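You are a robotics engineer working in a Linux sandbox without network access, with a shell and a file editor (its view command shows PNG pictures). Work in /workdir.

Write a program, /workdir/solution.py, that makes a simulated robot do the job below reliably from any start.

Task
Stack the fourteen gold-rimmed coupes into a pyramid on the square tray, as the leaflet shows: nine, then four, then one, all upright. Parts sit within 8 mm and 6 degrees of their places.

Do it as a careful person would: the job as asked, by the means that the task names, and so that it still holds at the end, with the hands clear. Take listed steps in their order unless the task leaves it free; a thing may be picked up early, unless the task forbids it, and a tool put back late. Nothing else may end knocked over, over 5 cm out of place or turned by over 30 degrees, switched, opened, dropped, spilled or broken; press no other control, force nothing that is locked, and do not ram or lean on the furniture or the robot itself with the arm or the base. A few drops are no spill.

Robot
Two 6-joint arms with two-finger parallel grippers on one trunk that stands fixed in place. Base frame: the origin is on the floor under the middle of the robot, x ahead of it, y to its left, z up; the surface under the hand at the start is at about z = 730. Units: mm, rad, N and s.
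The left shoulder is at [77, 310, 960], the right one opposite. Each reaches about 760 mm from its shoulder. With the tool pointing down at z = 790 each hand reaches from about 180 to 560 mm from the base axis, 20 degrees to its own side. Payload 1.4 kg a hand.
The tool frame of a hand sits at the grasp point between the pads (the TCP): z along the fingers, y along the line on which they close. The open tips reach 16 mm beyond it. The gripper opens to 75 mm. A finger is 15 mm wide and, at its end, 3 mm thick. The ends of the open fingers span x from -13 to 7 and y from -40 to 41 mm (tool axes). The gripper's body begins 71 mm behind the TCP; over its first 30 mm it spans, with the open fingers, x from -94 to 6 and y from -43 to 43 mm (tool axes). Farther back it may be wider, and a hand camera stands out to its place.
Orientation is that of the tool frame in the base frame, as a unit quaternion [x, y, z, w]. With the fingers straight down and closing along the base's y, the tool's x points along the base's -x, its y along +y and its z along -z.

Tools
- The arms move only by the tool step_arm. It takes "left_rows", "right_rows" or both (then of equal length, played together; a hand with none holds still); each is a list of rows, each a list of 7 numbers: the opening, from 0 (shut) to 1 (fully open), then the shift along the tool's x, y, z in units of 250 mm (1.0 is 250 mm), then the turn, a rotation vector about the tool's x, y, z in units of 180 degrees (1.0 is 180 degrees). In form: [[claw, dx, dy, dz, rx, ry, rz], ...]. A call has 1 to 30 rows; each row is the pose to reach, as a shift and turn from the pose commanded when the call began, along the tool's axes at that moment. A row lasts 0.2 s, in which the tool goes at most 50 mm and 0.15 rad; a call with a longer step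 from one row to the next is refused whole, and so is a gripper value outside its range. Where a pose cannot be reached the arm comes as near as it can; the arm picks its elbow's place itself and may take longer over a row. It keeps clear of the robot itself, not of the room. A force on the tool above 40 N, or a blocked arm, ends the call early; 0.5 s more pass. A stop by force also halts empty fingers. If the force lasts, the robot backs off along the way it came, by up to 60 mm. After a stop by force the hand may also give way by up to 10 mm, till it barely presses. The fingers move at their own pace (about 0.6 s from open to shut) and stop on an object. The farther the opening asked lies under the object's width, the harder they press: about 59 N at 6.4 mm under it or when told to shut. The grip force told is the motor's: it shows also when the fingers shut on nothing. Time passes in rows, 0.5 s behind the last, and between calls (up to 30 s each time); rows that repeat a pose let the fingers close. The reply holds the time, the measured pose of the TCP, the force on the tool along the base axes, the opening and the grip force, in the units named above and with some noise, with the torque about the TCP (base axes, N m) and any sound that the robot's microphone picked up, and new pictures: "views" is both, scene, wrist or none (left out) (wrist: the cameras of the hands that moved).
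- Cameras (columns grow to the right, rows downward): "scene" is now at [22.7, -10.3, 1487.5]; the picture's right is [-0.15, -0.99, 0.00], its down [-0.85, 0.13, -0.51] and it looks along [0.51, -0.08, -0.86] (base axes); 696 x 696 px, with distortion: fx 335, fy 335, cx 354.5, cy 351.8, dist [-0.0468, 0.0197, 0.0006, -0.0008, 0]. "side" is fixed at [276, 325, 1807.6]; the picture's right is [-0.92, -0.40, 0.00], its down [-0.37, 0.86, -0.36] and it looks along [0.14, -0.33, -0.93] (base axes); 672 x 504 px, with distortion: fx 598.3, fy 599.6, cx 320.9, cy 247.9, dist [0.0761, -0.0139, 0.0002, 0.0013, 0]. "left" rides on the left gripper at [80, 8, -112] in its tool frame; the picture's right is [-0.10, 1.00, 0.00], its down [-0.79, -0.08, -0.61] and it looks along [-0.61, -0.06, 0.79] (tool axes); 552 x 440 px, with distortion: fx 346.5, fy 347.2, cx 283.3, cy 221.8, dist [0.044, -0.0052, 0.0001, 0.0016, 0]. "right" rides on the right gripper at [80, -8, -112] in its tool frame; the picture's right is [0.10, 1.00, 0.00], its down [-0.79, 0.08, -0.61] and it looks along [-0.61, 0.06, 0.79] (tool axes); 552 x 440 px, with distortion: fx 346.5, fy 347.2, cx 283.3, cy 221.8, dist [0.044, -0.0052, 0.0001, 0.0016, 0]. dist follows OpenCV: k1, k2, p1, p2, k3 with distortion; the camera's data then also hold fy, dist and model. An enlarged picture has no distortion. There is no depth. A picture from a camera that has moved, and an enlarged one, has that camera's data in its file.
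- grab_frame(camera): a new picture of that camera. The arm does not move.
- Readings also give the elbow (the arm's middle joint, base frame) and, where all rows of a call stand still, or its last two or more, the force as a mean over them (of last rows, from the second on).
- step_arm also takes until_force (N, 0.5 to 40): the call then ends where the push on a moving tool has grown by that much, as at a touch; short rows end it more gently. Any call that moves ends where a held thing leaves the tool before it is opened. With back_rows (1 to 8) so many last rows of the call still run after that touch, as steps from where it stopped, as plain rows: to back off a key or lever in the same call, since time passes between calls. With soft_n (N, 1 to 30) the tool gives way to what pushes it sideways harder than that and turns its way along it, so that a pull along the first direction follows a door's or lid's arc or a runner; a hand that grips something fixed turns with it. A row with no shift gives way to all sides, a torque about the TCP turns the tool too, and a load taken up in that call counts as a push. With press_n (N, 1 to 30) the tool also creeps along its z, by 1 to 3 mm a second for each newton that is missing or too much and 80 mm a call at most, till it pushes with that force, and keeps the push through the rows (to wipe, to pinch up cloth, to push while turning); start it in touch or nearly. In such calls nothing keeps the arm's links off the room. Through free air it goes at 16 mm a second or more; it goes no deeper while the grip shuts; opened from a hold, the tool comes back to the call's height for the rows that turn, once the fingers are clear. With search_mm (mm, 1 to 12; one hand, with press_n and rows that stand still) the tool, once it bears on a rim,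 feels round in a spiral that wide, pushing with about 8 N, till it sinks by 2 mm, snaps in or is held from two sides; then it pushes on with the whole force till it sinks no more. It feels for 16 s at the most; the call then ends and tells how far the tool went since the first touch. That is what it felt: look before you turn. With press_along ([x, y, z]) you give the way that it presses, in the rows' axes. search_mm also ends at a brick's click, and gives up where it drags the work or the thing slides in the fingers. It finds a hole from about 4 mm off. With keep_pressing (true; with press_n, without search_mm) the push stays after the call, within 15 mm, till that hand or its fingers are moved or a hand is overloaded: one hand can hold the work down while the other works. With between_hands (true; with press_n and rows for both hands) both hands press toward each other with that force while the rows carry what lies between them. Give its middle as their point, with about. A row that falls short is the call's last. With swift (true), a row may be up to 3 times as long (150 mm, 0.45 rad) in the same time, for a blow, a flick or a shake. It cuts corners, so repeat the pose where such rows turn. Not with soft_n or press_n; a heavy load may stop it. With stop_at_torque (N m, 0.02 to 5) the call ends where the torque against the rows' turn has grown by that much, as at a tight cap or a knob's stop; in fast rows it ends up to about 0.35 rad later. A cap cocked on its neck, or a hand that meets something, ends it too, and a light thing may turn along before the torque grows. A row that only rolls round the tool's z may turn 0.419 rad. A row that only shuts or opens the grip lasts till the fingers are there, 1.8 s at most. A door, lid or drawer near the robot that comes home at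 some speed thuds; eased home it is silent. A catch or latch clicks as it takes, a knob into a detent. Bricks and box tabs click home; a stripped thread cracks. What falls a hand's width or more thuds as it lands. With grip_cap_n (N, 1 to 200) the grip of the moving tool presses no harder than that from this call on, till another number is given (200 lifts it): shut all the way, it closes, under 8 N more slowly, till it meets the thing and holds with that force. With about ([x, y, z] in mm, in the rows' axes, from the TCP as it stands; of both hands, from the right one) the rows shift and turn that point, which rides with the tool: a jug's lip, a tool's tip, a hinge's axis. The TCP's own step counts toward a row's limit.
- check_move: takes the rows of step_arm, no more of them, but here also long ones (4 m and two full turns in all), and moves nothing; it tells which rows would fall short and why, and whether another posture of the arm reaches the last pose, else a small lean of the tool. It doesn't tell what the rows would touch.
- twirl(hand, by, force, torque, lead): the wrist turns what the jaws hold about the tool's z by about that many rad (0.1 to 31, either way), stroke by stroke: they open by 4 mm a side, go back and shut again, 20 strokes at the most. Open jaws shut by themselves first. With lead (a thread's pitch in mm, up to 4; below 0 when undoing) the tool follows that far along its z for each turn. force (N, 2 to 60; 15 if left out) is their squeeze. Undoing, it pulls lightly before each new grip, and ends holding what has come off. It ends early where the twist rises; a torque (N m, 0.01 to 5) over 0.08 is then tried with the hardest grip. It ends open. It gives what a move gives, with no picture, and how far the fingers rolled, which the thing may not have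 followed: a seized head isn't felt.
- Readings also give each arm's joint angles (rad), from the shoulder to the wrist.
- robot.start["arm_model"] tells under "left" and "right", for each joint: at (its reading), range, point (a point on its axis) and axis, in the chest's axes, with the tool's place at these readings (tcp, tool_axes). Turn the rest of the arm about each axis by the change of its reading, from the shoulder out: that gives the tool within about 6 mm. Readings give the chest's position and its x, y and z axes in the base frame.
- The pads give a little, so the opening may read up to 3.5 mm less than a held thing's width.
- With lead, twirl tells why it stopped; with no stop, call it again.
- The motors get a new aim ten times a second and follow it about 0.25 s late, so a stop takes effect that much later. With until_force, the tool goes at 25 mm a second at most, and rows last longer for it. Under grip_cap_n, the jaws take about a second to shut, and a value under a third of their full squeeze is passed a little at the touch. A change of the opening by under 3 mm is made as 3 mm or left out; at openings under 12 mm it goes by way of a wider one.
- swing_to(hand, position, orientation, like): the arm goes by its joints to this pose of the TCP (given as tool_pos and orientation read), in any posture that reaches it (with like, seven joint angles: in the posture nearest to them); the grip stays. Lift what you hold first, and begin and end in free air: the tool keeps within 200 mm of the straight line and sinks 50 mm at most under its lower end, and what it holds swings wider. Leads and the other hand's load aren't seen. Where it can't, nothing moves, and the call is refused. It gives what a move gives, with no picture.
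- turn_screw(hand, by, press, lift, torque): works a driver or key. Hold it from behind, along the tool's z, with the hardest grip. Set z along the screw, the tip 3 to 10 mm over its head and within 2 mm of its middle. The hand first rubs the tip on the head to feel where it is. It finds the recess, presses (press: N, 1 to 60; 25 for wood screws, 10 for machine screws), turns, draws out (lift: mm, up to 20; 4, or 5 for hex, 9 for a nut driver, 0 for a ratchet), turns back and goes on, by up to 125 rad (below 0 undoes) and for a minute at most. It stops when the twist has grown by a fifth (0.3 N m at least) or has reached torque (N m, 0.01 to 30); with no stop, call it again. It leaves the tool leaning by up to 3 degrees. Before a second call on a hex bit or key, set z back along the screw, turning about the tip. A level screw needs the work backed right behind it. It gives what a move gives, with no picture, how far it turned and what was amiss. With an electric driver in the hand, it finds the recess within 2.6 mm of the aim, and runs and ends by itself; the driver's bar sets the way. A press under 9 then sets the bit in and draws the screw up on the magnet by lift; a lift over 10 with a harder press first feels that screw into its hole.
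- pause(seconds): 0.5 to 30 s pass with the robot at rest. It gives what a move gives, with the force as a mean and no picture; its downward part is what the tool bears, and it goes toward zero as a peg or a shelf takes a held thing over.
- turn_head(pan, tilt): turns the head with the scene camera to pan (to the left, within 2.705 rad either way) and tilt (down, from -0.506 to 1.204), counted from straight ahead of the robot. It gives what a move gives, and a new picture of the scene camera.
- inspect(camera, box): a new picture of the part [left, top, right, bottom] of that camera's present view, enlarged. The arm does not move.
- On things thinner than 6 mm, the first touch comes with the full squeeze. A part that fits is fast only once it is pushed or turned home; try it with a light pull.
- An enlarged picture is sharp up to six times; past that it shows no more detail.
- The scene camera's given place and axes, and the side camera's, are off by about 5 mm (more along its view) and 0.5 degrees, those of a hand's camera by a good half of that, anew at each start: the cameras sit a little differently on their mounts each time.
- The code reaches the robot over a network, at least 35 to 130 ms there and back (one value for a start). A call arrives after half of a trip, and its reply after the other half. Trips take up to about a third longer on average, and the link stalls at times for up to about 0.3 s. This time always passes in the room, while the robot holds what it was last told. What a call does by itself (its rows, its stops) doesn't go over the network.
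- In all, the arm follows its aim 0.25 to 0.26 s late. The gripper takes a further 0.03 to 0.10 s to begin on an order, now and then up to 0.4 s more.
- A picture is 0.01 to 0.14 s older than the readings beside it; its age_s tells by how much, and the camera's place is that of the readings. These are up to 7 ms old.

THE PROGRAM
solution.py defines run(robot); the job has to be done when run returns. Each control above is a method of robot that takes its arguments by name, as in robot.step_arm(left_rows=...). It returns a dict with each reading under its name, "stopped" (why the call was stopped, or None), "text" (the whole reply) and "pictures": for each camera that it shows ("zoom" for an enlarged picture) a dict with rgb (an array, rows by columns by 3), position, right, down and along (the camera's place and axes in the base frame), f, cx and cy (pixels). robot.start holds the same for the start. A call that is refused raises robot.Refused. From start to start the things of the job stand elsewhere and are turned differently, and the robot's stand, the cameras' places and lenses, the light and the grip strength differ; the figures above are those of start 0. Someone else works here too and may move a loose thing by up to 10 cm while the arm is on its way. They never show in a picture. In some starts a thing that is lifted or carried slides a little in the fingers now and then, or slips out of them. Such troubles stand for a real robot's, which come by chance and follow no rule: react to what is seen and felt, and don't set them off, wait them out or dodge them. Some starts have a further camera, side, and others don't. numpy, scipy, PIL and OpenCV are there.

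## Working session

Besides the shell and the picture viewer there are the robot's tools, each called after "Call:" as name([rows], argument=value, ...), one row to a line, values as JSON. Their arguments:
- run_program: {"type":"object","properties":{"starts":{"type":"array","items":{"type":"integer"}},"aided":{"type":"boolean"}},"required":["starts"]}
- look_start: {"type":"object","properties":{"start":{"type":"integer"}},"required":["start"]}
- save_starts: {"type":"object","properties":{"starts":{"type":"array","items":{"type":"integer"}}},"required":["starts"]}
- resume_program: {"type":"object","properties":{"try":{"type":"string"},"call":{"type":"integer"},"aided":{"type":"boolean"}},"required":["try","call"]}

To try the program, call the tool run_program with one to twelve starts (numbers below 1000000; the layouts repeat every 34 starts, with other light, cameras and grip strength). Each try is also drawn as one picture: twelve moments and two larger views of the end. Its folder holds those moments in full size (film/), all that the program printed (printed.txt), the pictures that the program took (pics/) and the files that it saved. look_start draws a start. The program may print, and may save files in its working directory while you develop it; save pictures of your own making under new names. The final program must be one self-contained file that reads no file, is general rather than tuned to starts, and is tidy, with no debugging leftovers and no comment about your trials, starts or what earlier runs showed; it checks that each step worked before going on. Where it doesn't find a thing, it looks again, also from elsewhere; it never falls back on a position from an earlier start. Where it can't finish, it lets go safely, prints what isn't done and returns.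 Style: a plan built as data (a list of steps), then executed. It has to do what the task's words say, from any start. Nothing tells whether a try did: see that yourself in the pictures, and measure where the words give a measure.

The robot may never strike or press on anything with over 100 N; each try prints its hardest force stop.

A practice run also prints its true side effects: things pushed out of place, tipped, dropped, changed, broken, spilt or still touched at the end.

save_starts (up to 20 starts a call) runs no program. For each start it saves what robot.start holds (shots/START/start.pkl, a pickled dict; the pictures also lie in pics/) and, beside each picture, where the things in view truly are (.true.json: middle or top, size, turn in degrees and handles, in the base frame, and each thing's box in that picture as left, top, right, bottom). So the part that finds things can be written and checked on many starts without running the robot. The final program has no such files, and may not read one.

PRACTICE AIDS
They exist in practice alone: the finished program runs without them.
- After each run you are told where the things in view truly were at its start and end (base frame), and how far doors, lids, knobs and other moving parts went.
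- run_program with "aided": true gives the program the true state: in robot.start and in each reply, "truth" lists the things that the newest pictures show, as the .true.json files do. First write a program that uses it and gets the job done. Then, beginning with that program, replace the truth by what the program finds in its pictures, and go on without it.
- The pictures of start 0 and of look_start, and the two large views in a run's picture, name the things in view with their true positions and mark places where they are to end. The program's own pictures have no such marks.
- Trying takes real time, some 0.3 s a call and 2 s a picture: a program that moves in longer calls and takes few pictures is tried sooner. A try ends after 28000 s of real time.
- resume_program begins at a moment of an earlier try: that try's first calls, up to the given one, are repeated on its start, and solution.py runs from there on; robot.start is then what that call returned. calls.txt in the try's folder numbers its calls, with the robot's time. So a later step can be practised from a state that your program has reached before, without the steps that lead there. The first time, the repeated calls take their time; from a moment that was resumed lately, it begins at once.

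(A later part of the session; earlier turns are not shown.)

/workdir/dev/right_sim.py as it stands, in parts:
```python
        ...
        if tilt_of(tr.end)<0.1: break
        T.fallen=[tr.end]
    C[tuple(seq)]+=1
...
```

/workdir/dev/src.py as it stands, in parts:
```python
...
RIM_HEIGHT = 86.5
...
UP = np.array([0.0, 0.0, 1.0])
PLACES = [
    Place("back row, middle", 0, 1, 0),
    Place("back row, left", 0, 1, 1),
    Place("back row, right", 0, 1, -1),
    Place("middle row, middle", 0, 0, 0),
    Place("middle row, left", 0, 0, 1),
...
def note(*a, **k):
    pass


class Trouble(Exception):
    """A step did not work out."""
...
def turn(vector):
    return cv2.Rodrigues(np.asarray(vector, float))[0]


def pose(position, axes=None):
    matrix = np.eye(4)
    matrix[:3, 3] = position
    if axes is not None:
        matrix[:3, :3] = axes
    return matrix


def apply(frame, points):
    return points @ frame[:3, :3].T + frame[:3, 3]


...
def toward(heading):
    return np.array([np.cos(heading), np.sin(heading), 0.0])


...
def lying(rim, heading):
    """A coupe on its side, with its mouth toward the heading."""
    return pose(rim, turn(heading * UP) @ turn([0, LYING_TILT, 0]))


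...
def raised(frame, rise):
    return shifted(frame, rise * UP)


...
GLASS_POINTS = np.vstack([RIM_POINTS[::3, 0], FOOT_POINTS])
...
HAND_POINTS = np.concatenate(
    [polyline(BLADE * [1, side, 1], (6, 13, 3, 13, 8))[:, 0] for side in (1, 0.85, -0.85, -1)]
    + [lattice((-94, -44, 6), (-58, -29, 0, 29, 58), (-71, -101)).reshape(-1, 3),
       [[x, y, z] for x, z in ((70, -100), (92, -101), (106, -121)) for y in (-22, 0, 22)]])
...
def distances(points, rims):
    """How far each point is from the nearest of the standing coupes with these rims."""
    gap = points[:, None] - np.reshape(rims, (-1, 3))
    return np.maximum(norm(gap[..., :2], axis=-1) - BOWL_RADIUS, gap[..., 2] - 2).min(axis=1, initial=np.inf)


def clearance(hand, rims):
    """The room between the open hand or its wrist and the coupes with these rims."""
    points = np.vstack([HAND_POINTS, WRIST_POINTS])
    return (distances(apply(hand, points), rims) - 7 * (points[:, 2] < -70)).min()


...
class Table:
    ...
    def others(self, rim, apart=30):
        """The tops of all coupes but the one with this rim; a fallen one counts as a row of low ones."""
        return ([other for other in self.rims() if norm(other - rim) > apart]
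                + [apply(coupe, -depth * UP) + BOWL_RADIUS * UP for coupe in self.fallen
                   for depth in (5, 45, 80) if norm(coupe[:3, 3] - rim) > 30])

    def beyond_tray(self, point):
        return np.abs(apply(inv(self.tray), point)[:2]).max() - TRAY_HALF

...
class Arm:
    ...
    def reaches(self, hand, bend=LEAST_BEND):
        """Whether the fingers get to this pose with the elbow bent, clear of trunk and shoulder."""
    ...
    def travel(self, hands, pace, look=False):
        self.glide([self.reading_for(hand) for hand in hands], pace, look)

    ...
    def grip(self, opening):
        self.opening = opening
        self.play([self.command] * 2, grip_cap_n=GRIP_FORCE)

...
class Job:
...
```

```bash
cd /workdir && sed -i 's/T.fallen=\[tr.end\]/T.fallen=[lying(tr.end[:3,3],bearing(tr.end[:,2]))]/' dev/right_sim.py && (python dev/right_sim.py 0 40 > dev/a0.txt & python dev/plan_sim.py 0 18 20 2 19 > dev/a1.txt; wait; cat dev/a0.txt dev/a1.txt)
cat > dev/inject.py <<'E'


# ======== development: tip coupes over to practise the recovery
_deliver = Job.deliver; _count = [0]
def _tipping(self, transfer):
    arm, table = transfer.arm, self.table
    rng = np.random.default_rng(int(abs(transfer.start[0, 3]) * 1000))
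    if transfer.place in PLACES:
        _count[0] += 1
        if _count[0] in (6, 9, 12, 14, 16, 19):
            rims = table.others(transfer.start[:3, 3]); foot = apply(transfer.start, -RIM_HEIGHT * UP)
            for phi in rng.uniform(-np.pi, np.pi, 30):
                tip = pose(foot + 22 * UP, turn(np.cross(UP, toward(phi)) * 0.75)) @ pose(-foot) @ transfer.start
                hand = tip @ inv(transfer.hold); flat = apply(lying(foot + 115 * toward(phi) + 31 * UP, phi), GLASS_POINTS)
                if (arm.reaches(hand) and arm.reaches(raised(hand, 55)) and clearance(hand, rims) > 8 and apply(hand, HAND_POINTS)[:, 2].min() > foot[2] + 25
                        and distances(flat, rims).min() > 5 and min(table.beyond_tray(p) for p in flat) > 5 and -150 < flat[:, 0].min() - table.tray[0, 3] and flat[:, 0].max() < 640):
                    arm.travel([raised(transfer.start, 22) @ inv(transfer.hold), hand], 14)
                    note('INJECT', foot, np.degrees(phi)); arm.grip(1.0)
                    raise Trouble('tipped on purpose')
    _deliver(self, transfer)
Job.deliver = _tipping
E
cat > dev/build_inject.sh <<'E'
cd /workdir; cat dev/src.py dev/inject.py dev/wrap.py > solution.py; python3 -c "import solution"
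E
sh dev/build_inject.sh
```

```text
Counter({(-40,): 10, (52,): 4, (-65, -40): 4, (-110, -40): 3, (-110, 52): 3, (-86, -40): 2, (126, 63): 2, (86, 63): 2, (110, -40): 2, (-86, 52): 2, (-86, 63): 1, (110, 63): 1, (126, -40): 1, (86, 52): 1, (86, -40): 1, (110, 52): 1}) [ 1. 10. 32.]
18 R435/25// L473/35/8/ R526/25// L370/30// L548/30//4 R313/30//4 L426/25// L319/30//4 R422/30//4 L472/40// R313/25//9 L635/45//RELAY L451/25//5 R576/30//4 R533/35// 15
20 R513/25/13/ L467/35//10 R422/25/13/ L348/30/13/ L437/30//4 R324/30//4 L315/25// L328/30//4 R423/30//4 L591/40// R526/25// L608/40// R338/30//4 R450/30// 15
2 R236/25// L245/25// R237/25// L240/25// L361/30/13/4 R340/30//4 L336/25// L457/30//4 R316/25//2 L442/25// R422/25// L415/25// R431/30//4 R391/25// 24
19 R204/25// L267/25// R188/25// L208/25// L204/30//4 R303/30//4 L363/25// L309/30//3 R301/30//4 L487/25// R454/25// L439/25// R479/30//4 R419/25// 25
```

Call:
run_program(starts=[14,15,16,17,21,22], aided=true)

```text
start 14: the program ran to its end; ended at 1520 s after 1031 calls; force stops 0; side effects: none; picture: runs/017_start14/film.png
truly, at the start (base frame, mm): square drip tray middle [443.0, -19.0, 737.0], turned -84.0 degrees; gold-rimmed coupe middle [348.0, 160.0, 774.0], turned -84.0 degrees; gold-rimmed coupe middle [437.0, 191.0, 774.0], turned -88.0 degrees; gold-rimmed coupe middle [574.0, 171.0, 774.0], turned -91.0 degrees; gold-rimmed coupe middle [350.0, 244.0, 774.0], turned -87.0 degrees; gold-rimmed coupe middle [440.0, 278.0, 774.0], turned -97.0 degrees; gold-rimmed coupe middle [541.0, 285.0, 774.0], turned -103.0 degrees; gold-rimmed coupe middle [542.0, 388.0, 774.0], turned -74.0 degrees; gold-rimmed coupe middle [320.0, -209.0, 774.0], turned -96.0 degrees; gold-rimmed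 coupe middle [454.0, -200.0, 774.0], turned -90.0 degrees; gold-rimmed coupe middle [542.0, -206.0, 774.0], turned -84.0 degrees; gold-rimmed coupe middle [320.0, -320.0, 774.0], turned -106.0 degrees; gold-rimmed coupe middle [443.0, -289.0, 774.0], turned -87.0 degrees; gold-rimmed coupe middle [572.0, -310.0, 774.0], turned -86.0 degrees; gold-rimmed coupe middle [442.0, -406.0, 774.0], turned -66.0 degrees; riser tube middle [520.0, -640.0, 825.0], turned -90.0 degrees
truly, at the end (base frame, mm): square drip tray middle [443.0, -19.0, 737.0], turned -84.0 degrees; gold-rimmed coupe middle [443.0, -18.0, 779.0], turned -47.0 degrees; gold-rimmed coupe middle [506.0, 54.0, 779.0], turned -146.0 degrees; gold-rimmed coupe middle [435.0, 48.0, 779.0], turned -117.0 degrees; gold-rimmed coupe middle [447.0, 266.0, 758.0], turned 52.0 degrees; gold-rimmed coupe middle [442.0, 281.0, 774.0], turned -97.0 degrees; gold-rimmed coupe middle [473.0, 19.0, 867.0], turned -169.0 degrees; gold-rimmed coupe middle [369.0, 42.0, 779.0], turned -119.0 degrees; gold-rimmed coupe middle [510.0, -12.0, 779.0], turned -91.0 degrees; gold-rimmed coupe middle [451.0, -86.0, 779.0], turned -33.0 degrees; gold-rimmed coupe middle [384.0, -95.0, 779.0], turned -42.0 degrees; gold-rimmed coupe middle [516.0, -81.0, 779.0], turned -7.0 degrees; gold-rimmed coupe middle [377.0, -27.0, 779.0], turned -50.0 degrees; gold-rimmed coupe middle [453.0, -358.0, 759.0], turned 83.0 degrees; gold-rimmed coupe middle [480.0, -50.0, 867.0], turned -55.0 degrees; red seal middle [395.0, -680.0, 752.0], turned -90.0 degrees
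set a coupe: back row, right: the coupe slid in the fingers
set a coupe: middle row, left: tipped on purpose
set a coupe: front row, middle: tipped on purpose
set a coupe: second layer, back right: tipped on purpose
set a coupe: second layer, front left: the right arm stopped: it fell short
set a coupe: second layer, front left: the right arm stopped: it fell short
set a coupe: second layer, front left: the right arm stopped: it fell short
set a coupe: second layer, front left: the right arm stopped: it fell short
set a coupe: second layer, front left: the right arm stopped: it fell short
set a coupe: second layer, front left: the right arm stopped: it fell short
set a coupe: second layer, front left: the right arm stopped: it fell short
set a coupe: second layer, front left: the right arm stopped: it fell short
Not done: set a coupe: second layer, front left; set a coupe: second layer, front right; set a coupe: top
real 1925 cpu 269

start 15: the program ran to its end; ended at 1603 s after 1233 calls; force stops 0; side effects: ct coupe on the floor; picture: runs/017_start15/film.png
truly, at the start (base frame, mm): square drip tray middle [466.0, -66.0, 737.0], turned -87.0 degrees; gold-rimmed coupe middle [328.0, 126.0, 774.0], turned -80.0 degrees; gold-rimmed coupe middle [456.0, 131.0, 774.0], turned -93.0 degrees; gold-rimmed coupe middle [555.0, 127.0, 774.0], turned -94.0 degrees; gold-rimmed coupe middle [349.0, 254.0, 774.0], turned -81.0 degrees; gold-rimmed coupe middle [450.0, 214.0, 774.0], turned -87.0 degrees; gold-rimmed coupe middle [540.0, 242.0, 774.0], turned -97.0 degrees; gold-rimmed coupe middle [442.0, 347.0, 774.0], turned -90.0 degrees; gold-rimmed coupe middle [318.0, -265.0, 774.0], turned -82.0 degrees; gold-rimmed coupe middle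 [410.0, -267.0, 774.0], turned -85.0 degrees; gold-rimmed coupe middle [510.0, -246.0, 774.0], turned -99.0 degrees; gold-rimmed coupe middle [328.0, -362.0, 774.0], turned -69.0 degrees; gold-rimmed coupe middle [428.0, -355.0, 774.0], turned -93.0 degrees; gold-rimmed coupe middle [575.0, -383.0, 774.0], turned -60.0 degrees; gold-rimmed coupe middle [453.0, -446.0, 774.0], turned -68.0 degrees; riser tube middle [519.0, -690.0, 825.0], turned -90.0 degrees
truly, at the end (base frame, mm): square drip tray middle [466.0, -66.0, 737.0], turned -87.0 degrees; gold-rimmed coupe middle [467.0, -65.0, 779.0], turned -69.0 degrees; gold-rimmed coupe middle [533.0, 3.0, 779.0], turned -101.0 degrees; gold-rimmed coupe middle [462.0, 1.0, 779.0], turned -117.0 degrees; gold-rimmed coupe middle [399.0, -68.0, 779.0], turned -98.0 degrees; gold-rimmed coupe middle [395.0, -2.0, 779.0], turned -163.0 degrees; gold-rimmed coupe middle [579.0, 122.0, 759.0], turned 151.0 degrees; gold-rimmed coupe middle [498.0, -30.0, 867.0], turned -133.0 degrees; gold-rimmed coupe middle [534.0, -63.0, 779.0], turned -109.0 degrees; gold-rimmed coupe middle [470.0, -134.0, 779.0], turned -50.0 degrees; gold-rimmed coupe middle [537.0, -130.0, 779.0], turned -38.0 degrees; gold-rimmed coupe middle [-493.0, 267.0, 29.0], turned -81.0 degrees; gold-rimmed coupe middle [402.0, -138.0, 779.0], turned -52.0 degrees; gold-rimmed coupe middle [502.0, -100.0, 867.0], turned 19.0 degrees; gold-rimmed coupe middle [431.0, -35.0, 867.0], turned -144.0 degrees; red seal middle [395.0, -730.0, 752.0], turned -90.0 degrees
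set a coupe: back row, middle: the coupe is not where it was
set a coupe: middle row, right: tipped on purpose
set a coupe: front row, left: tipped on purpose
set a coupe: front row, left: the left arm stopped: it fell short
set a coupe: second layer, back left: the right arm stopped: stopped in row 8 (right hand): the held thing left the tool; the commanded pose is now the measured one
set a coupe: second layer, back left: tipped on purpose
set a coupe: second layer, back right: tipped on purpose
set a coupe: second layer, front left: tipped on purpose
set a coupe: second layer, front right: no coupe can be brought there
set a coupe: second layer, front right: no coupe can be brought there
set a coupe: second layer, front right: no coupe can be brought there
set a coupe: second layer, front right: no coupe can be brought there
set a coupe: second layer, front right: no coupe can be brought there
set a coupe: second layer, front right: no coupe can be brought there
set a coupe: second layer, front right: no coupe can be brought there
set a coupe: second layer, front right: no coupe can be brought there
Not done: set a coupe: second layer, front right; set a coupe: top
real 2383 cpu 531

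start 16: the program ran to its end; ended at 1156 s after 776 calls; force stops 0; side effects: none; picture: runs/017_start16/film.png
truly, at the start (base frame, mm): square drip tray middle [457.0, -51.0, 737.0], turned -90.0 degrees; gold-rimmed coupe middle [326.0, 130.0, 774.0], turned -107.0 degrees; gold-rimmed coupe middle [427.0, 126.0, 774.0], turned -78.0 degrees; gold-rimmed coupe middle [558.0, 128.0, 774.0], turned -78.0 degrees; gold-rimmed coupe middle [348.0, 227.0, 774.0], turned -87.0 degrees; gold-rimmed coupe middle [453.0, 226.0, 774.0], turned -91.0 degrees; gold-rimmed coupe middle [620.0, 223.0, 774.0], turned -103.0 degrees; gold-rimmed coupe middle [509.0, 318.0, 774.0], turned -70.0 degrees; gold-rimmed coupe middle [308.0, -259.0, 774.0], turned -106.0 degrees; gold-rimmed coupe middle [403.0, -253.0, 774.0], turned -89.0 degrees; gold-rimmed coupe middle [537.0, -255.0, 774.0], turned -72.0 degrees; gold-rimmed coupe middle [307.0, -359.0, 774.0], turned -84.0 degrees; gold-rimmed coupe middle [400.0, -353.0, 774.0], turned -108.0 degrees; gold-rimmed coupe middle [528.0, -380.0, 774.0], turned -66.0 degrees; gold-rimmed coupe middle [360.0, -469.0, 774.0], turned -98.0 degrees; leaflet middle [721.0, -65.0, 863.0], turned -88.0 degrees
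truly, at the end (base frame, mm): square drip tray middle [457.0, -51.0, 737.0], turned -90.0 degrees; gold-rimmed coupe middle [456.0, -51.0, 779.0], turned -106.0 degrees; gold-rimmed coupe middle [525.0, 17.0, 779.0], turned -114.0 degrees; gold-rimmed coupe middle [386.0, 18.0, 779.0], turned -101.0 degrees; gold-rimmed coupe middle [457.0, 18.0, 779.0], turned -117.0 degrees; gold-rimmed coupe middle [391.0, -51.0, 779.0], turned -105.0 degrees; gold-rimmed coupe middle [423.0, -20.0, 867.0], turned 62.0 degrees; gold-rimmed coupe middle [490.0, -16.0, 867.0], turned -109.0 degrees; gold-rimmed coupe middle [525.0, -50.0, 779.0], turned -110.0 degrees; gold-rimmed coupe middle [459.0, -118.0, 779.0], turned -51.0 degrees; gold-rimmed coupe middle [388.0, -116.0, 779.0], turned -33.0 degrees; gold-rimmed coupe middle [525.0, -118.0, 779.0], turned -60.0 degrees; gold-rimmed coupe middle [422.0, -86.0, 867.0], turned 31.0 degrees; gold-rimmed coupe middle [492.0, -84.0, 867.0], turned 6.0 degrees; gold-rimmed coupe middle [659.0, -288.0, 758.0], turned -110.0 degrees; red seal middle [395.0, -730.0, 752.0], turned -90.0 degrees
set a coupe: back row, right: the coupe is not where it was
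set a coupe: second layer, front left: tipped on purpose
set a coupe: second layer, front right: tipped on purpose
set a coupe: top: tipped on purpose
set a coupe: top: no coupe can be brought there
set a coupe: top: no coupe can be brought there
set a coupe: top: no coupe can be brought there
set a coupe: top: no coupe can be brought there
set a coupe: top: no coupe can be brought there
set a coupe: top: no coupe can be brought there
set a coupe: top: no coupe can be brought there
Not done: set a coupe: top
real 1490 cpu 252

start 17: the program ran to its end; ended at 1142 s after 620 calls; force stops 0; side effects: none; picture: runs/017_start17/film.png
truly, at the start (base frame, mm): square drip tray middle [483.0, -48.0, 737.0], turned -91.0 degrees; gold-rimmed coupe middle [307.0, 127.0, 774.0], turned -85.0 degrees; gold-rimmed coupe middle [387.0, 122.0, 774.0], turned -88.0 degrees; gold-rimmed coupe middle [547.0, 130.0, 774.0], turned -87.0 degrees; gold-rimmed coupe middle [296.0, 238.0, 774.0], turned -68.0 degrees; gold-rimmed coupe middle [435.0, 205.0, 774.0], turned -84.0 degrees; gold-rimmed coupe middle [572.0, 248.0, 774.0], turned -74.0 degrees; gold-rimmed coupe middle [549.0, 336.0, 774.0], turned -89.0 degrees; gold-rimmed coupe middle [346.0, -230.0, 774.0], turned -84.0 degrees; gold-rimmed coupe middle [437.0, -240.0, 774.0], turned -106.0 degrees; gold-rimmed coupe middle [582.0, -243.0, 774.0], turned -90.0 degrees; gold-rimmed coupe middle [315.0, -326.0, 774.0], turned -80.0 degrees; gold-rimmed coupe middle [435.0, -330.0, 774.0], turned -91.0 degrees; gold-rimmed coupe middle [581.0, -375.0, 774.0], turned -78.0 degrees; gold-rimmed coupe middle [315.0, -422.0, 774.0], turned -100.0 degrees
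truly, at the end (base frame, mm): square drip tray middle [483.0, -48.0, 737.0], turned -91.0 degrees; gold-rimmed coupe middle [481.0, -47.0, 779.0], turned -72.0 degrees; gold-rimmed coupe middle [416.0, -45.0, 779.0], turned -86.0 degrees; gold-rimmed coupe middle [552.0, 20.0, 779.0], turned -122.0 degrees; gold-rimmed coupe middle [484.0, 21.0, 779.0], turned -62.0 degrees; gold-rimmed coupe middle [414.0, 23.0, 779.0], turned -118.0 degrees; gold-rimmed coupe middle [516.0, -15.0, 867.0], turned -120.0 degrees; gold-rimmed coupe middle [450.0, -13.0, 867.0], turned -121.0 degrees; gold-rimmed coupe middle [550.0, -49.0, 779.0], turned -71.0 degrees; gold-rimmed coupe middle [480.0, -115.0, 779.0], turned -58.0 degrees; gold-rimmed coupe middle [516.0, -82.0, 867.0], turned -34.0 degrees; gold-rimmed coupe middle [552.0, -119.0, 779.0], turned 15.0 degrees; gold-rimmed coupe middle [412.0, -115.0, 779.0], turned -112.0 degrees; gold-rimmed coupe middle [449.0, -82.0, 867.0], turned -28.0 degrees; gold-rimmed coupe middle [483.0, -49.0, 955.0], turned 152.0 degrees; red seal middle [395.0, -730.0, 752.0], turned -90.0 degrees
set a coupe: front row, right: tipped on purpose
set a coupe: second layer, front right: tipped on purpose
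set a coupe: top: the coupe slid in the fingers
set a coupe: top: tipped on purpose
The pyramid stands.
real 1341 cpu 154

start 21: the program ran to its end; ended at 1787 s after 1383 calls; force stops 0; side effects: none; picture: runs/017_start21/film.png
truly, at the start (base frame, mm): square drip tray middle [426.0, -17.0, 737.0], turned -97.0 degrees; gold-rimmed coupe middle [286.0, 171.0, 774.0], turned -84.0 degrees; gold-rimmed coupe middle [409.0, 177.0, 774.0], turned -102.0 degrees; gold-rimmed coupe middle [533.0, 164.0, 774.0], turned -85.0 degrees; gold-rimmed coupe middle [297.0, 300.0, 774.0], turned -89.0 degrees; gold-rimmed coupe middle [408.0, 268.0, 774.0], turned -78.0 degrees; gold-rimmed coupe middle [570.0, 284.0, 774.0], turned -103.0 degrees; gold-rimmed coupe middle [534.0, 380.0, 774.0], turned -79.0 degrees; gold-rimmed coupe middle [348.0, -217.0, 774.0], turned -93.0 degrees; gold-rimmed coupe middle [454.0, -214.0, 774.0], turned -91.0 degrees; gold-rimmed coupe middle [536.0, -205.0, 774.0], turned -94.0 degrees; gold-rimmed coupe middle [323.0, -334.0, 774.0], turned -108.0 degrees; gold-rimmed coupe middle [453.0, -314.0, 774.0], turned -97.0 degrees; gold-rimmed coupe middle [540.0, -310.0, 774.0], turned -89.0 degrees; gold-rimmed coupe middle [533.0, -435.0, 774.0], turned -64.0 degrees; riser tube middle [520.0, -640.0, 825.0], turned -90.0 degrees
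truly, at the end (base frame, mm): square drip tray middle [426.0, -17.0, 737.0], turned -97.0 degrees; gold-rimmed coupe middle [502.0, 40.0, 779.0], turned -100.0 degrees; gold-rimmed coupe middle [434.0, 51.0, 779.0], turned -159.0 degrees; gold-rimmed coupe middle [368.0, 58.0, 779.0], turned -122.0 degrees; gold-rimmed coupe middle [423.0, -16.0, 779.0], turned -174.0 degrees; gold-rimmed coupe middle [358.0, -7.0, 779.0], turned -105.0 degrees; gold-rimmed coupe middle [464.0, 9.0, 867.0], turned -136.0 degrees; gold-rimmed coupe middle [827.0, 261.0, 759.0], turned 136.0 degrees; gold-rimmed coupe middle [416.0, -84.0, 779.0], turned -25.0 degrees; gold-rimmed coupe middle [495.0, -25.0, 779.0], turned -71.0 degrees; gold-rimmed coupe middle [486.0, -91.0, 779.0], turned -53.0 degrees; gold-rimmed coupe middle [349.0, -76.0, 779.0], turned -41.0 degrees; gold-rimmed coupe middle [454.0, -55.0, 867.0], turned -40.0 degrees; gold-rimmed coupe middle [397.0, 20.0, 867.0], turned -68.0 degrees; gold-rimmed coupe middle [389.0, -46.0, 867.0], turned -80.0 degrees; red seal middle [395.0, -680.0, 752.0], turned -90.0 degrees
set a coupe: middle row, right: tipped on purpose
set a coupe: second layer, back right: tipped on purpose
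set a coupe: second layer, front left: tipped on purpose
set a coupe: second layer, front right: tipped on purpose
set a coupe: front row, middle: the right arm stopped: it fell short
set a coupe: front row, middle: the coupe is not where it was
set a coupe: front row, middle: the coupe is not where it was
set a coupe: front row, middle: the coupe is not where it was
set a coupe: front row, middle: the coupe is not where it was
set a coupe: front row, middle: the coupe is not where it was
set a coupe: top: no coupe can be brought there
set a coupe: top: no coupe can be brought there
set a coupe: top: no coupe can be brought there
set a coupe: top: no coupe can be brought there
set a coupe: top: no coupe can be brought there
set a coupe: top: no coupe can be brought there
set a coupe: top: no coupe can be brought there
set a coupe: top: no coupe can be brought there
Not done: set a coupe: top
real 2725 cpu 576

start 22: the program ran to its end; ended at 1129 s after 834 calls; force stops 0; side effects: ct coupe broken; ct coupe broken; picture: runs/017_start22/film.png
truly, at the start (base frame, mm): square drip tray middle [440.0, -65.0, 737.0], turned -100.0 degrees; gold-rimmed coupe middle [323.0, 128.0, 774.0], turned -79.0 degrees; gold-rimmed coupe middle [425.0, 131.0, 774.0], turned -83.0 degrees; gold-rimmed coupe middle [510.0, 131.0, 774.0], turned -98.0 degrees; gold-rimmed coupe middle [347.0, 266.0, 774.0], turned -97.0 degrees; gold-rimmed coupe middle [444.0, 219.0, 774.0], turned -82.0 degrees; gold-rimmed coupe middle [555.0, 219.0, 774.0], turned -104.0 degrees; gold-rimmed coupe middle [476.0, 324.0, 774.0], turned -92.0 degrees; gold-rimmed coupe middle [328.0, -265.0, 774.0], turned -91.0 degrees; gold-rimmed coupe middle [410.0, -257.0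, 774.0], turned -94.0 degrees; gold-rimmed coupe middle [514.0, -272.0, 774.0], turned -90.0 degrees; gold-rimmed coupe middle [336.0, -375.0, 774.0], turned -91.0 degrees; gold-rimmed coupe middle [439.0, -350.0, 774.0], turned -91.0 degrees; gold-rimmed coupe middle [545.0, -352.0, 774.0], turned -84.0 degrees; gold-rimmed coupe middle [521.0, -491.0, 774.0], turned -56.0 degrees; leaflet middle [738.0, 25.0, 863.0], turned -99.0 degrees
truly, at the end (base frame, mm): square drip tray middle [440.0, -65.0, 737.0], turned -100.0 degrees; gold-rimmed coupe middle [451.0, 4.0, 779.0], turned -101.0 degrees; gold-rimmed coupe middle [440.0, -65.0, 779.0], turned -112.0 degrees; gold-rimmed coupe middle [517.0, -10.0, 779.0], turned -150.0 degrees; gold-rimmed coupe middle [372.0, -52.0, 779.0], turned -130.0 degrees; gold-rimmed coupe middle [383.0, 17.0, 779.0], turned -126.0 degrees; gold-rimmed coupe middle [479.0, -38.0, 867.0], turned -133.0 degrees; gold-rimmed coupe middle [-8060.0, -7481.0, -59973.0], turned -94.0 degrees; gold-rimmed coupe middle [507.0, -76.0, 779.0], turned -71.0 degrees; gold-rimmed coupe middle [430.0, -128.0, 779.0], turned -71.0 degrees; gold-rimmed coupe middle [494.0, -143.0, 779.0], turned -20.0 degrees; gold-rimmed coupe middle [363.0, -120.0, 779.0], turned -65.0 degrees; gold-rimmed coupe middle [-13015.0, -7451.0, -60021.0], turned 43.0 degrees; gold-rimmed coupe middle [466.0, -104.0, 867.0], turned -24.0 degrees; gold-rimmed coupe middle [413.0, -24.0, 867.0], turned -17.0 degrees; red seal middle [395.0, -730.0, 752.0], turned -90.0 degrees
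set a coupe: front row, right: tipped on purpose
set a coupe: front row, right: the right arm stopped: it fell short
set a coupe: second layer, back right: tipped on purpose
set a coupe: second layer, front left: tipped on purpose
set a coupe: second layer, front right: no coupe can be brought there
set a coupe: second layer, front right: no coupe can be brought there
set a coupe: second layer, front right: no coupe can be brought there
set a coupe: second layer, front right: no coupe can be brought there
set a coupe: second layer, front right: no coupe can be brought there
set a coupe: second layer, front right: no coupe can be brought there
set a coupe: second layer, front right: no coupe can be brought there
set a coupe: second layer, front right: no coupe can be brought there
Not done: set a coupe: second layer, front right; set a coupe: top
real 1606 cpu 325
```

```bash
cd /workdir && ls && ls dev runs | head -120 && wc dev/src.py
```

```text
dev
pics
runs
shots
solution.py
start0
dev:
__pycache__
a.png
a.txt
a0.txt
a1.txt
all.pkl
b.png
b.txt
build.sh
build_inject.sh
chk.py
elb.py
f1.py
geo0.py
h1.py
h2.py
h2_0.npy
h2_1.npy
h3.py
h4.py
h4_0.pkl
h4_1.pkl
h5.py
h6.py
hits.py
inject.py
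kin0.py
lay.py
m0.png
m1.png
m2.png
mont.py
moved.py
o.png
o0.png
o1.png
plan_sim.py
plot.py
rec.py
rel.py
replay.py
right_sim.py
score.py
show.py
sm.sh
src.py
src_v1.py
src_v2.py
src_v3.py
summ.py
t.py
t1.py
t10.py
t11.py
t12.py
t13.py
t2.py
t3.py
t4.py
t5.py
t6.py
t7.py
t8.py
t9.py
tabs.py
tile.py
vis.py
wrap.py
xlib.py
zooms.py

runs:
003_start0
004_start0
005_start0
005_start2
005_start5
005_start7
006_start0
007_start0
008_start0
008_start1
008_start18
008_start19
008_start2
008_start3
009_start18
010_start19
010_start2
011_start0
011_start1
011_start18
011_start19
011_start2
011_start3
012_start18
013_start18
014_start18
014_start20
015_start10
015_start11
015_start18
015_start20
015_start24
015_start4
015_start5
015_start7
016_start10
016_start12
016_start13
016_start18
016_start20
016_start27
016_start6
016_start7
016_start8
016_start9
017_start14
017_start15
 1389  8020 68721 dev/src.py
```

```bash
cd /workdir && sed -n 1,420p dev/src.py
```

```text
"""Stack fourteen gold-rimmed coupes into a pyramid on the square tray.

The glass is nearly invisible, so all measuring is done on gold circles of known
size: the rims of the coupes and the rings printed on the tray. The head camera
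maps them; a hand camera finds its own pose in that map and the pose of the coupe
between its fingers. Units are mm and rad; a pose is a 4 x 4 matrix.
"""

import contextlib
import itertools
from collections import Counter, namedtuple

import cv2
import numpy as np
from numpy.linalg import inv, norm
from scipy.sparse.csgraph import dijkstra
from scipy.spatial.transform import Rotation

Band = namedtuple("Band", "radius width height")
Fit = namedtuple("Fit", "x cov hits share")
Place = namedtuple("Place", "name layer back left")
Coupe = namedtuple("Coupe", "rim tilt share")
Transfer = namedtuple("Transfer", "arm place hold approach start way end")
Step = namedtuple("Step", "name action check subject tries")

RIM = Band(30.15, 1.6, 3.0)
RING = Band(27.33, 2.0, 0.0)
RING_PITCH = 66.0
PLACE_PITCH = 67.5
TRAY_FLOOR = 5.0
COUPE_HEIGHT = 88.0
RIM_HEIGHT = 86.5
BOWL_RADIUS = 31.0
FOOT_RADIUS = 26.0
LYING_TILT = np.radians(86)
TRAY_HALF = 118.0
OPEN_WIDTH = 75.0
GRIP_FORCE = 25.0
GRIP_POINT = np.array([-7.5, 0.0, -3.0])
GRIP_DEPTH = 6.0
LEANS = np.radians([25, 30, 20, 35, 15, 10, 40])
REST_LEANS = np.radians([25, 35, 15, 45, 2, 53, 60])
RIGHTING_LEANS = np.radians([-40, 52, 63])
TURNING_LEANS = np.radians([-65, -86, -110, 86, 110, 126])
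FLATTEST_SIGHT = 0.12
EASY_BEND = 0.85
LEAST_BEND = 0.55
HOVER = 52.0
CARRY = 28.0
TRUNK_FRONT = 171.0
TRUNK_TOP = 868.0
SHOULDER_RADIUS = 75.0
EDGE = 0.008
UP = np.array([0.0, 0.0, 1.0])

PLACES = [
    Place("back row, middle", 0, 1, 0),
    Place("back row, left", 0, 1, 1),
    Place("back row, right", 0, 1, -1),
    Place("middle row, middle", 0, 0, 0),
    Place("middle row, left", 0, 0, 1),
    Place("middle row, right", 0, 0, -1),
    Place("front row, middle", 0, -1, 0),
    Place("front row, left", 0, -1, 1),
    Place("front row, right", 0, -1, -1),
    Place("second layer, back left", 1, 0.5, 0.5),
    Place("second layer, back right", 1, 0.5, -0.5),
    Place("second layer, front left", 1, -0.5, 0.5),
    Place("second layer, front right", 1, -0.5, -0.5),
    Place("top", 2, 0, 0),
]

# Spots on the bare table where a coupe can be set down to be gripped anew.
RESTS = [Place("beside the tray", None, back, side * left)
         for left in (2.7, 3.9, 5.1) for back in (-0.3, -1.3, 0.7) for side in (1, -1)]


def note(*a, **k):
    pass


class Trouble(Exception):
    """A step did not work out."""


# ---------------------------------------------------------------- geometry

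def turn(vector):
    return cv2.Rodrigues(np.asarray(vector, float))[0]


def pose(position, axes=None):
    matrix = np.eye(4)
    matrix[:3, 3] = position
    if axes is not None:
        matrix[:3, :3] = axes
    return matrix


def apply(frame, points):
    return points @ frame[:3, :3].T + frame[:3, 3]


def nudged(frame, change):
    """The frame shifted by change[:3] and turned about its origin by change[3:]."""
    return pose(frame[:3, 3] + change[:3], turn(change[3:]) @ frame[:3, :3])


def offset(frame, origin):
    """The change that nudges origin onto frame."""
    spin = Rotation.from_matrix(frame[:3, :3] @ origin[:3, :3].T).as_rotvec()
    return np.r_[frame[:3, 3] - origin[:3, 3], spin]


def shifted(frame, shift):
    return pose(shift) @ frame


def bearing(vector):
    return np.arctan2(vector[1], vector[0])


def toward(heading):
    return np.array([np.cos(heading), np.sin(heading), 0.0])


def tilt_of(frame):
    return np.arccos(np.clip(frame[2, 2], -1, 1))


def sight_angle(coupe, eye):
    """How steeply an eye looks into a coupe; below zero it sees the bowl's underside."""
    ray = apply(inv(coupe), eye)
    return np.arcsin(ray[2] / norm(ray))


def upright(rim, heading):
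    return pose(rim, turn(heading * UP))


def lying(rim, heading):
    """A coupe on its side, with its mouth toward the heading."""
    return pose(rim, turn(heading * UP) @ turn([0, LYING_TILT, 0]))


def grip_pose(rim, heading, lean):
    """The hand round an upright bowl, leaning about the line on which it closes."""
    axes = turn(heading * UP) @ turn([0, -lean, 0]) @ np.diag([-1.0, 1.0, -1.0])
    return pose(rim - GRIP_DEPTH * UP - axes @ GRIP_POINT, axes)


def raised(frame, rise):
    return shifted(frame, rise * UP)


def between(frames, spacing):
    """Poses spread along the straight legs from one frame to the next."""
    legs = [(start, offset(end, start)) for start, end in zip(frames, frames[1:])]
    return [nudged(start, change * part) for start, change in legs
            for part in np.linspace(0, 1, 2 + int(norm(change * [1, 1, 1, 120, 120, 120]) / spacing))]


def circle(band, centre=(0, 0, 0), count=48):
    """Points round a gold band, each with its tangent, width and height as offset points."""
    out = np.array([toward(a) for a in np.arange(count) * 2 * np.pi / count])
    middle = np.asarray(centre) + band.radius * out
    return np.stack([middle, middle + np.cross(UP, out), middle + band.width * out,
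                     middle + band.height * UP], axis=1)


def polyline(corners, counts):
    """Pairs of close points spread along a polyline."""
    return np.array([[a + t * (b - a), a + (t + 0.01) * (b - a)]
                     for a, b, n in zip(corners, corners[1:], counts)
                     for t in (np.arange(n) + 0.5) / n])


def lattice(*axes):
    return np.stack(np.meshgrid(*axes, indexing="ij"), axis=-1).astype(float)


RING_CENTRES = lattice((-1, 0, 1), (-1, 0, 1), (0,)).reshape(-1, 3) * RING_PITCH
TRAY_RINGS = np.concatenate([circle(RING, centre) for centre in RING_CENTRES])
RIM_POINTS = circle(RIM, count=72)
NEAR_ARC = RIM_POINTS[RIM_POINTS[:, 0, 0] < -0.6 * RIM.radius, 0]
STEM_POINTS = np.outer(np.linspace(-84, -34, 24), UP)
FOOT_POINTS = RIM_POINTS[::3, 0] * FOOT_RADIUS / RIM.radius - (RIM_HEIGHT - 1) * UP
GLASS_POINTS = np.vstack([RIM_POINTS[::3, 0], FOOT_POINTS])
TRAY_EDGE = polyline(np.array([[1, 1, 0], [1, -1, 0], [-1, -1, 0], [-1, 1, 0], [1, 1, 0]])
                     * (TRAY_HALF - 2) + 4 * UP, [80] * 4)[:, 0]

# An open finger as its hand's camera sees it: outer edge, tip, sloping inner edge.
FINGER = np.array([[6, 53.7, -31], [6, 45.1, -10.5], [6, 40.3, 16], [6, 37.9, 16],
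                   [-7.6, 37.9, 16], [-35.8, 37.9, -25]])
FINGER_EDGES = np.concatenate([polyline((FINGER * [1, side, 1])[::side], (10, 12, 4, 3, 14)[::side])
                               for side in (1, -1)])

# Points on the open hand that could touch something: fingers, body and camera.
BLADE = np.array([[7, 70, -71], [7, 45, -10], [7, 40.5, 16], [-8, 40.5, 16], [-30, 45, -15],
                  [-94, 70, -71]])
HAND_POINTS = np.concatenate(
    [polyline(BLADE * [1, side, 1], (6, 13, 3, 13, 8))[:, 0] for side in (1, 0.85, -0.85, -1)]
    + [lattice((-94, -44, 6), (-58, -29, 0, 29, 58), (-71, -101)).reshape(-1, 3),
       [[x, y, z] for x, z in ((70, -100), (92, -101), (106, -121)) for y in (-22, 0, 22)]])
WRIST_POINTS = lattice((-84, -44, -4), (-40, 0, 40), (-150, -200, -250)).reshape(-1, 3)


def distances(points, rims):
    """How far each point is from the nearest of the standing coupes with these rims."""
    gap = points[:, None] - np.reshape(rims, (-1, 3))
    return np.maximum(norm(gap[..., :2], axis=-1) - BOWL_RADIUS, gap[..., 2] - 2).min(axis=1, initial=np.inf)


def clearance(hand, rims):
    """The room between the open hand or its wrist and the coupes with these rims."""
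    points = np.vstack([HAND_POINTS, WRIST_POINTS])
    return (distances(apply(hand, points), rims) - 7 * (points[:, 2] < -70)).min()


# ---------------------------------------------------------------- pictures

def sample(image, pixels):
    return cv2.remap(image, pixels.astype(np.float32), None, cv2.INTER_LINEAR)


def slopes(image):
    return np.dstack([cv2.Sobel(image, -1, *order, scale=1 / 8) for order in ((1, 0), (0, 1))])


def normals(pixels):
    along = pixels[:, 1] - pixels[:, 0]
    return np.c_[-along[:, 1], along[:, 0]] / (norm(along, axis=1, keepdims=True) + 1e-9)


class View:
    """A picture with its camera, and the means to fit gold circles to it."""

    def __init__(self, picture, correction=np.eye(4)):
        axes = np.column_stack([picture[name] for name in ("right", "down", "along")])
        self.pose = correction @ pose(picture["position"], Rotation.from_matrix(axes).as_matrix())
        self.focal = np.array([picture["f"], picture.get("fy", picture["f"])])
        self.centre = np.array([picture["cx"], picture["cy"]])
        self.dist = picture.get("dist")
        self.rgb = picture["rgb"].astype(np.float32)
        self.size = np.array(self.rgb.shape[1::-1])
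        red, green, blue = cv2.split(cv2.GaussianBlur(self.rgb, (0, 0), 0.6))
        warm = (red + green) / 2
        self.gold = cv2.GaussianBlur((warm - blue) / (warm + blue + 60), (0, 0), 0.7)
        self.slope = slopes(self.gold)
        self.clear = np.pad(np.ones(np.array(self.gold.shape) - 10, np.uint8), 5)

    def local(self, points):
        return apply(inv(self.pose), points)

    def pixels(self, local):
        depth = np.maximum(local[..., 2], 1.0)
        x, y = (np.clip(local[..., k] / depth, -1.6, 1.6) for k in (0, 1))
        if self.dist is not None:
            k1, k2, p1, p2, k3 = self.dist
            r = x * x + y * y
            x, y = (x * k + 2 * p1 * x * y + p2 * (r + 2 * x * x),
                    y * k + 2 * p2 * x * y + p1 * (r + 2 * y * y))
        return np.stack([x, y], axis=-1) * self.focal + self.centre

    def read(self, image, points):
        """The values of an image of this view at points in space."""
        return sample(image, self.pixels(self.local(points)).reshape(-1, points.shape[-2], 2)).reshape(points.shape[:-1])

    def shows(self, pixels):
        return sample(self.clear, pixels[None])[0] > 0

    def hide(self, local):
        """Disregard the part of the picture that these points span."""
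        cv2.fillConvexPoly(self.clear, cv2.convexHull(np.rint(self.pixels(local)).astype(np.int32)), 0)

    def thin_gold(self, size):
        shape = cv2.getStructuringElement(cv2.MORPH_ELLIPSE, (size, size))
        return cv2.morphologyEx(self.gold, cv2.MORPH_TOPHAT, shape)

    def circle_map(self, band, z, low, high, cell):
        """For each point of a level grid, how much a gold circle round it shows (0 to 1)."""
        grid = lattice(np.arange(low[0], high[0], cell), np.arange(low[1], high[1], cell), (z,))[:, :, 0]
        thin = self.thin_gold(2 * int(self.focal[0] / 300) + 5)
        flat = np.minimum(sample(thin, self.pixels(self.local(grid))) / 0.1, 1)
        n = int((band.radius + 12) / cell)
        off = np.hypot(*np.mgrid[-n:n + 1, -n:n + 1]) * cell - band.radius
        core, sides = (np.exp(-0.5 * (d / 1.5) ** 2) for d in (off, np.abs(off) - 7))
        kernel = (core / core.sum() - sides / sides.sum()).astype(np.float32)
        return cv2.filter2D(flat, -1, kernel, borderType=cv2.BORDER_CONSTANT), grid

    def trace(self, local, reach):
        """How far across each point of a projected band the gold lies, within reach pixels."""
        spots = self.pixels(local)
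        middle, normal = spots[:, 0], normals(spots)
        width = np.hypot(norm(np.einsum("nij,nj->ni", spots[:, 2:] - spots[:, :1], normal), axis=1), 2.6)
        across = np.arange(-reach - 3, reach + 3.1, 0.5)
        flanks = []
        for sign in (1, -1):
            probes = middle[:, None] + (across - sign * width[:, None] / 2)[..., None] * normal[:, None]
            flanks.append(sign * np.einsum("nkj,nj->nk", sample(self.slope, probes), normal))
        strength = np.maximum(np.minimum(*flanks) - EDGE, 0) * (np.abs(across) <= reach)
        best = across[np.argmax(strength * np.exp(-(across / reach) ** 2), axis=1)]
        edges = []
        for flank in flanks:
            edge = best
            for _ in range(4):
                weight = np.maximum(flank, 0) ** 2 * np.exp(-((across - edge[:, None]) / 1.7) ** 2) + 1e-12
                edge = weight @ across / weight.sum(axis=1)
            edges.append(edge)
        return middle, normal, np.mean(edges, axis=0), strength.any(axis=1) & self.shows(middle)

    def fit(self, model, spread, reach=6.0, start=None):
        """Fit x so that model(x), band points in the camera's frame, lies on the gold."""
        spread = np.asarray(spread, float)
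        x = np.zeros(len(spread)) if start is None else np.array(start, float)
        for radius in np.geomspace(reach, 1.5, 5):
            middle, normal, miss, found = self.trace(model(x), radius)
            effect = np.stack([np.sum((self.pixels(model(x + d / 1000)[:, 0]) - middle) * normal, axis=1)
                               for d in np.diag(spread)], axis=1) * 1000
            step = np.zeros(len(x))
            for scale in np.geomspace(radius, max(radius / 4, 0.7), 5):
                weight = found / (1 + ((miss - effect @ step) / scale) ** 2) ** 2
                info = effect.T @ (weight[:, None] * effect) + np.eye(len(x))
                step = np.linalg.solve(info, effect.T @ (weight * miss) - x / spread)
            x = x + step * spread
        hits = int(np.sum(found & (np.abs(miss - effect @ step) < 1.0)))
        return Fit(x, inv(info) * np.outer(spread, spread), hits, hits / max(self.shows(middle).sum(), 1))

    def near_gold(self, size):
        """For each pixel, how much nearer it lies to a gold line than its surroundings do."""
        away = cv2.distanceTransform((self.thin_gold(size) < 0.06).astype(np.uint8), cv2.DIST_L2, 3)
        near = np.exp(-0.5 * (np.minimum(away, 50) / 2.5) ** 2)
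        return near - cv2.GaussianBlur(near, (0, 0), 8)

    def likely_poses(self, guess, points, count):
        """Camera poses round a guess that lay many of the points on thin gold."""
        reach = 70
        near = np.pad(self.near_gold(11), reach)
        trials = []
        for roll, advance in itertools.product(np.radians(np.arange(-10, 11, 2)), range(-20, 21, 10)):
            camera = guess @ pose(advance * UP, turn(roll * UP))
            spots = self.pixels(apply(inv(camera), points[:, 0]))
            spots = np.rint(spots[self.shows(spots)]).astype(int)
            if len(spots) == 0:
                continue
            score = sum(near[y:y + 2 * reach + 1:2, x:x + 2 * reach + 1:2] for x, y in spots)
            shift = 2 * np.array(np.unravel_index(score.argmax(), score.shape))[::-1] - reach
            old, new = (np.r_[(spots.mean(axis=0) + s - self.centre) / self.focal, 1] for s in (0, shift))
            swing = turn(np.cross(new, old) / norm(new) / norm(old))
            trials.append((score.max(), camera @ pose((0, 0, 0), swing)))
        return [camera for _, camera in sorted(trials, key=lambda trial: -trial[0])[:count]]


# ---------------------------------------------------------------- the table, seen from the head

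class Table:
    """Where the tray and the coupes are."""

    LOW, HIGH = np.array([120.0, -660.0]), np.array([820.0, 660.0])

    def __init__(self, robot):
        self.robot = robot
        self.head = self.facing = None
        self.level = np.eye(4)
        self.tray = None
        self.loose = []
        self.fallen = []
        self.placed = {}

    def zoom(self, low, high, heights):
        """An enlarged picture of a box of space."""
        corners = lattice((low[0], high[0]), (low[1], high[1]), heights).reshape(-1, 3)
        spots = np.clip(self.head.pixels(self.head.local(corners)), 0, self.head.size - 1)
        box = [*np.floor(spots.min(axis=0)), *np.ceil(spots.max(axis=0))]
        reply = self.robot.inspect(camera="scene", box=[int(edge) for edge in box])
        return View(reply["pictures"]["zoom"], self.level)

    def find_tray(self):
        """Search the whole picture for nine rings in a square; their pose, or None."""
        view = View(self.robot.grab_frame(camera="scene")["pictures"]["scene"], self.level)
        cell, trials = 2.0, []
        for z in range(695, 776, 20):
            rings, grid = view.circle_map(RING, z, self.LOW, self.HIGH, cell)
            for yaw in np.radians(np.arange(-45, 45, 1.5)):
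                steps = np.rint(RING_CENTRES @ turn(yaw * UP).T / cell).astype(int)
                score = sum(np.roll(rings, (-i, -j), axis=(0, 1)) for i, j, _ in steps)
                trials.append((score.max(), upright(grid.reshape(-1, 3)[score.argmax()], yaw)))
        guess = max(trials, key=lambda trial: trial[0])[1]
        view = self.zoom(guess[:2, 3] - 125, guess[:2, 3] + 125, guess[2:3, 3])
        fit = view.fit(lambda x: view.local(apply(nudged(guess, x), TRAY_RINGS)),
                       [20, 20, 30, 0.03, 0.03, 0.05], reach=14)
        note('tray', fit.share, fit.x)
        return nudged(guess, fit.x) if self.rings_show(fit) else None

    def rings_show(self, fit):
        return fit.share > 0.18 + 0.04 * len(self.free_rings())

    def free_rings(self):
        return [place for place in PLACES if place.layer == 0 and place not in self.placed]

    def face(self, pan, tilt):
        if (pan, tilt) != self.facing:
            self.head = View(self.robot.turn_head(pan=pan, tilt=tilt)["pictures"]["scene"])
            self.facing = pan, tilt

    def view_tray(self):
        """Measure the tray in an enlarged picture, and give that. Its floor is taken as level."""
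        for attempt in range(2):
            if attempt or self.tray is None:
                seen = self.find_tray()
                if seen is None:
                    return None
                if self.tray is None:
                    self.tray = upright(seen[:3, 3], bearing(seen[:, 0]))
                    self.level = self.tray @ inv(seen)
                self.tray = upright([*seen[:2, 3], self.tray[2, 3]], bearing(seen[:, 0]))
            view = self.zoom(self.tray[:2, 3] - 115, self.tray[:2, 3] + 115, (self.tray[2, 3], self.rim_level(1) + 30))
            fit = view.fit(lambda x: view.local(apply(nudged(self.tray, x), TRAY_RINGS)),
                           [5, 5, 1e-3, 1e-6, 1e-6, 0.03], reach=5)
```

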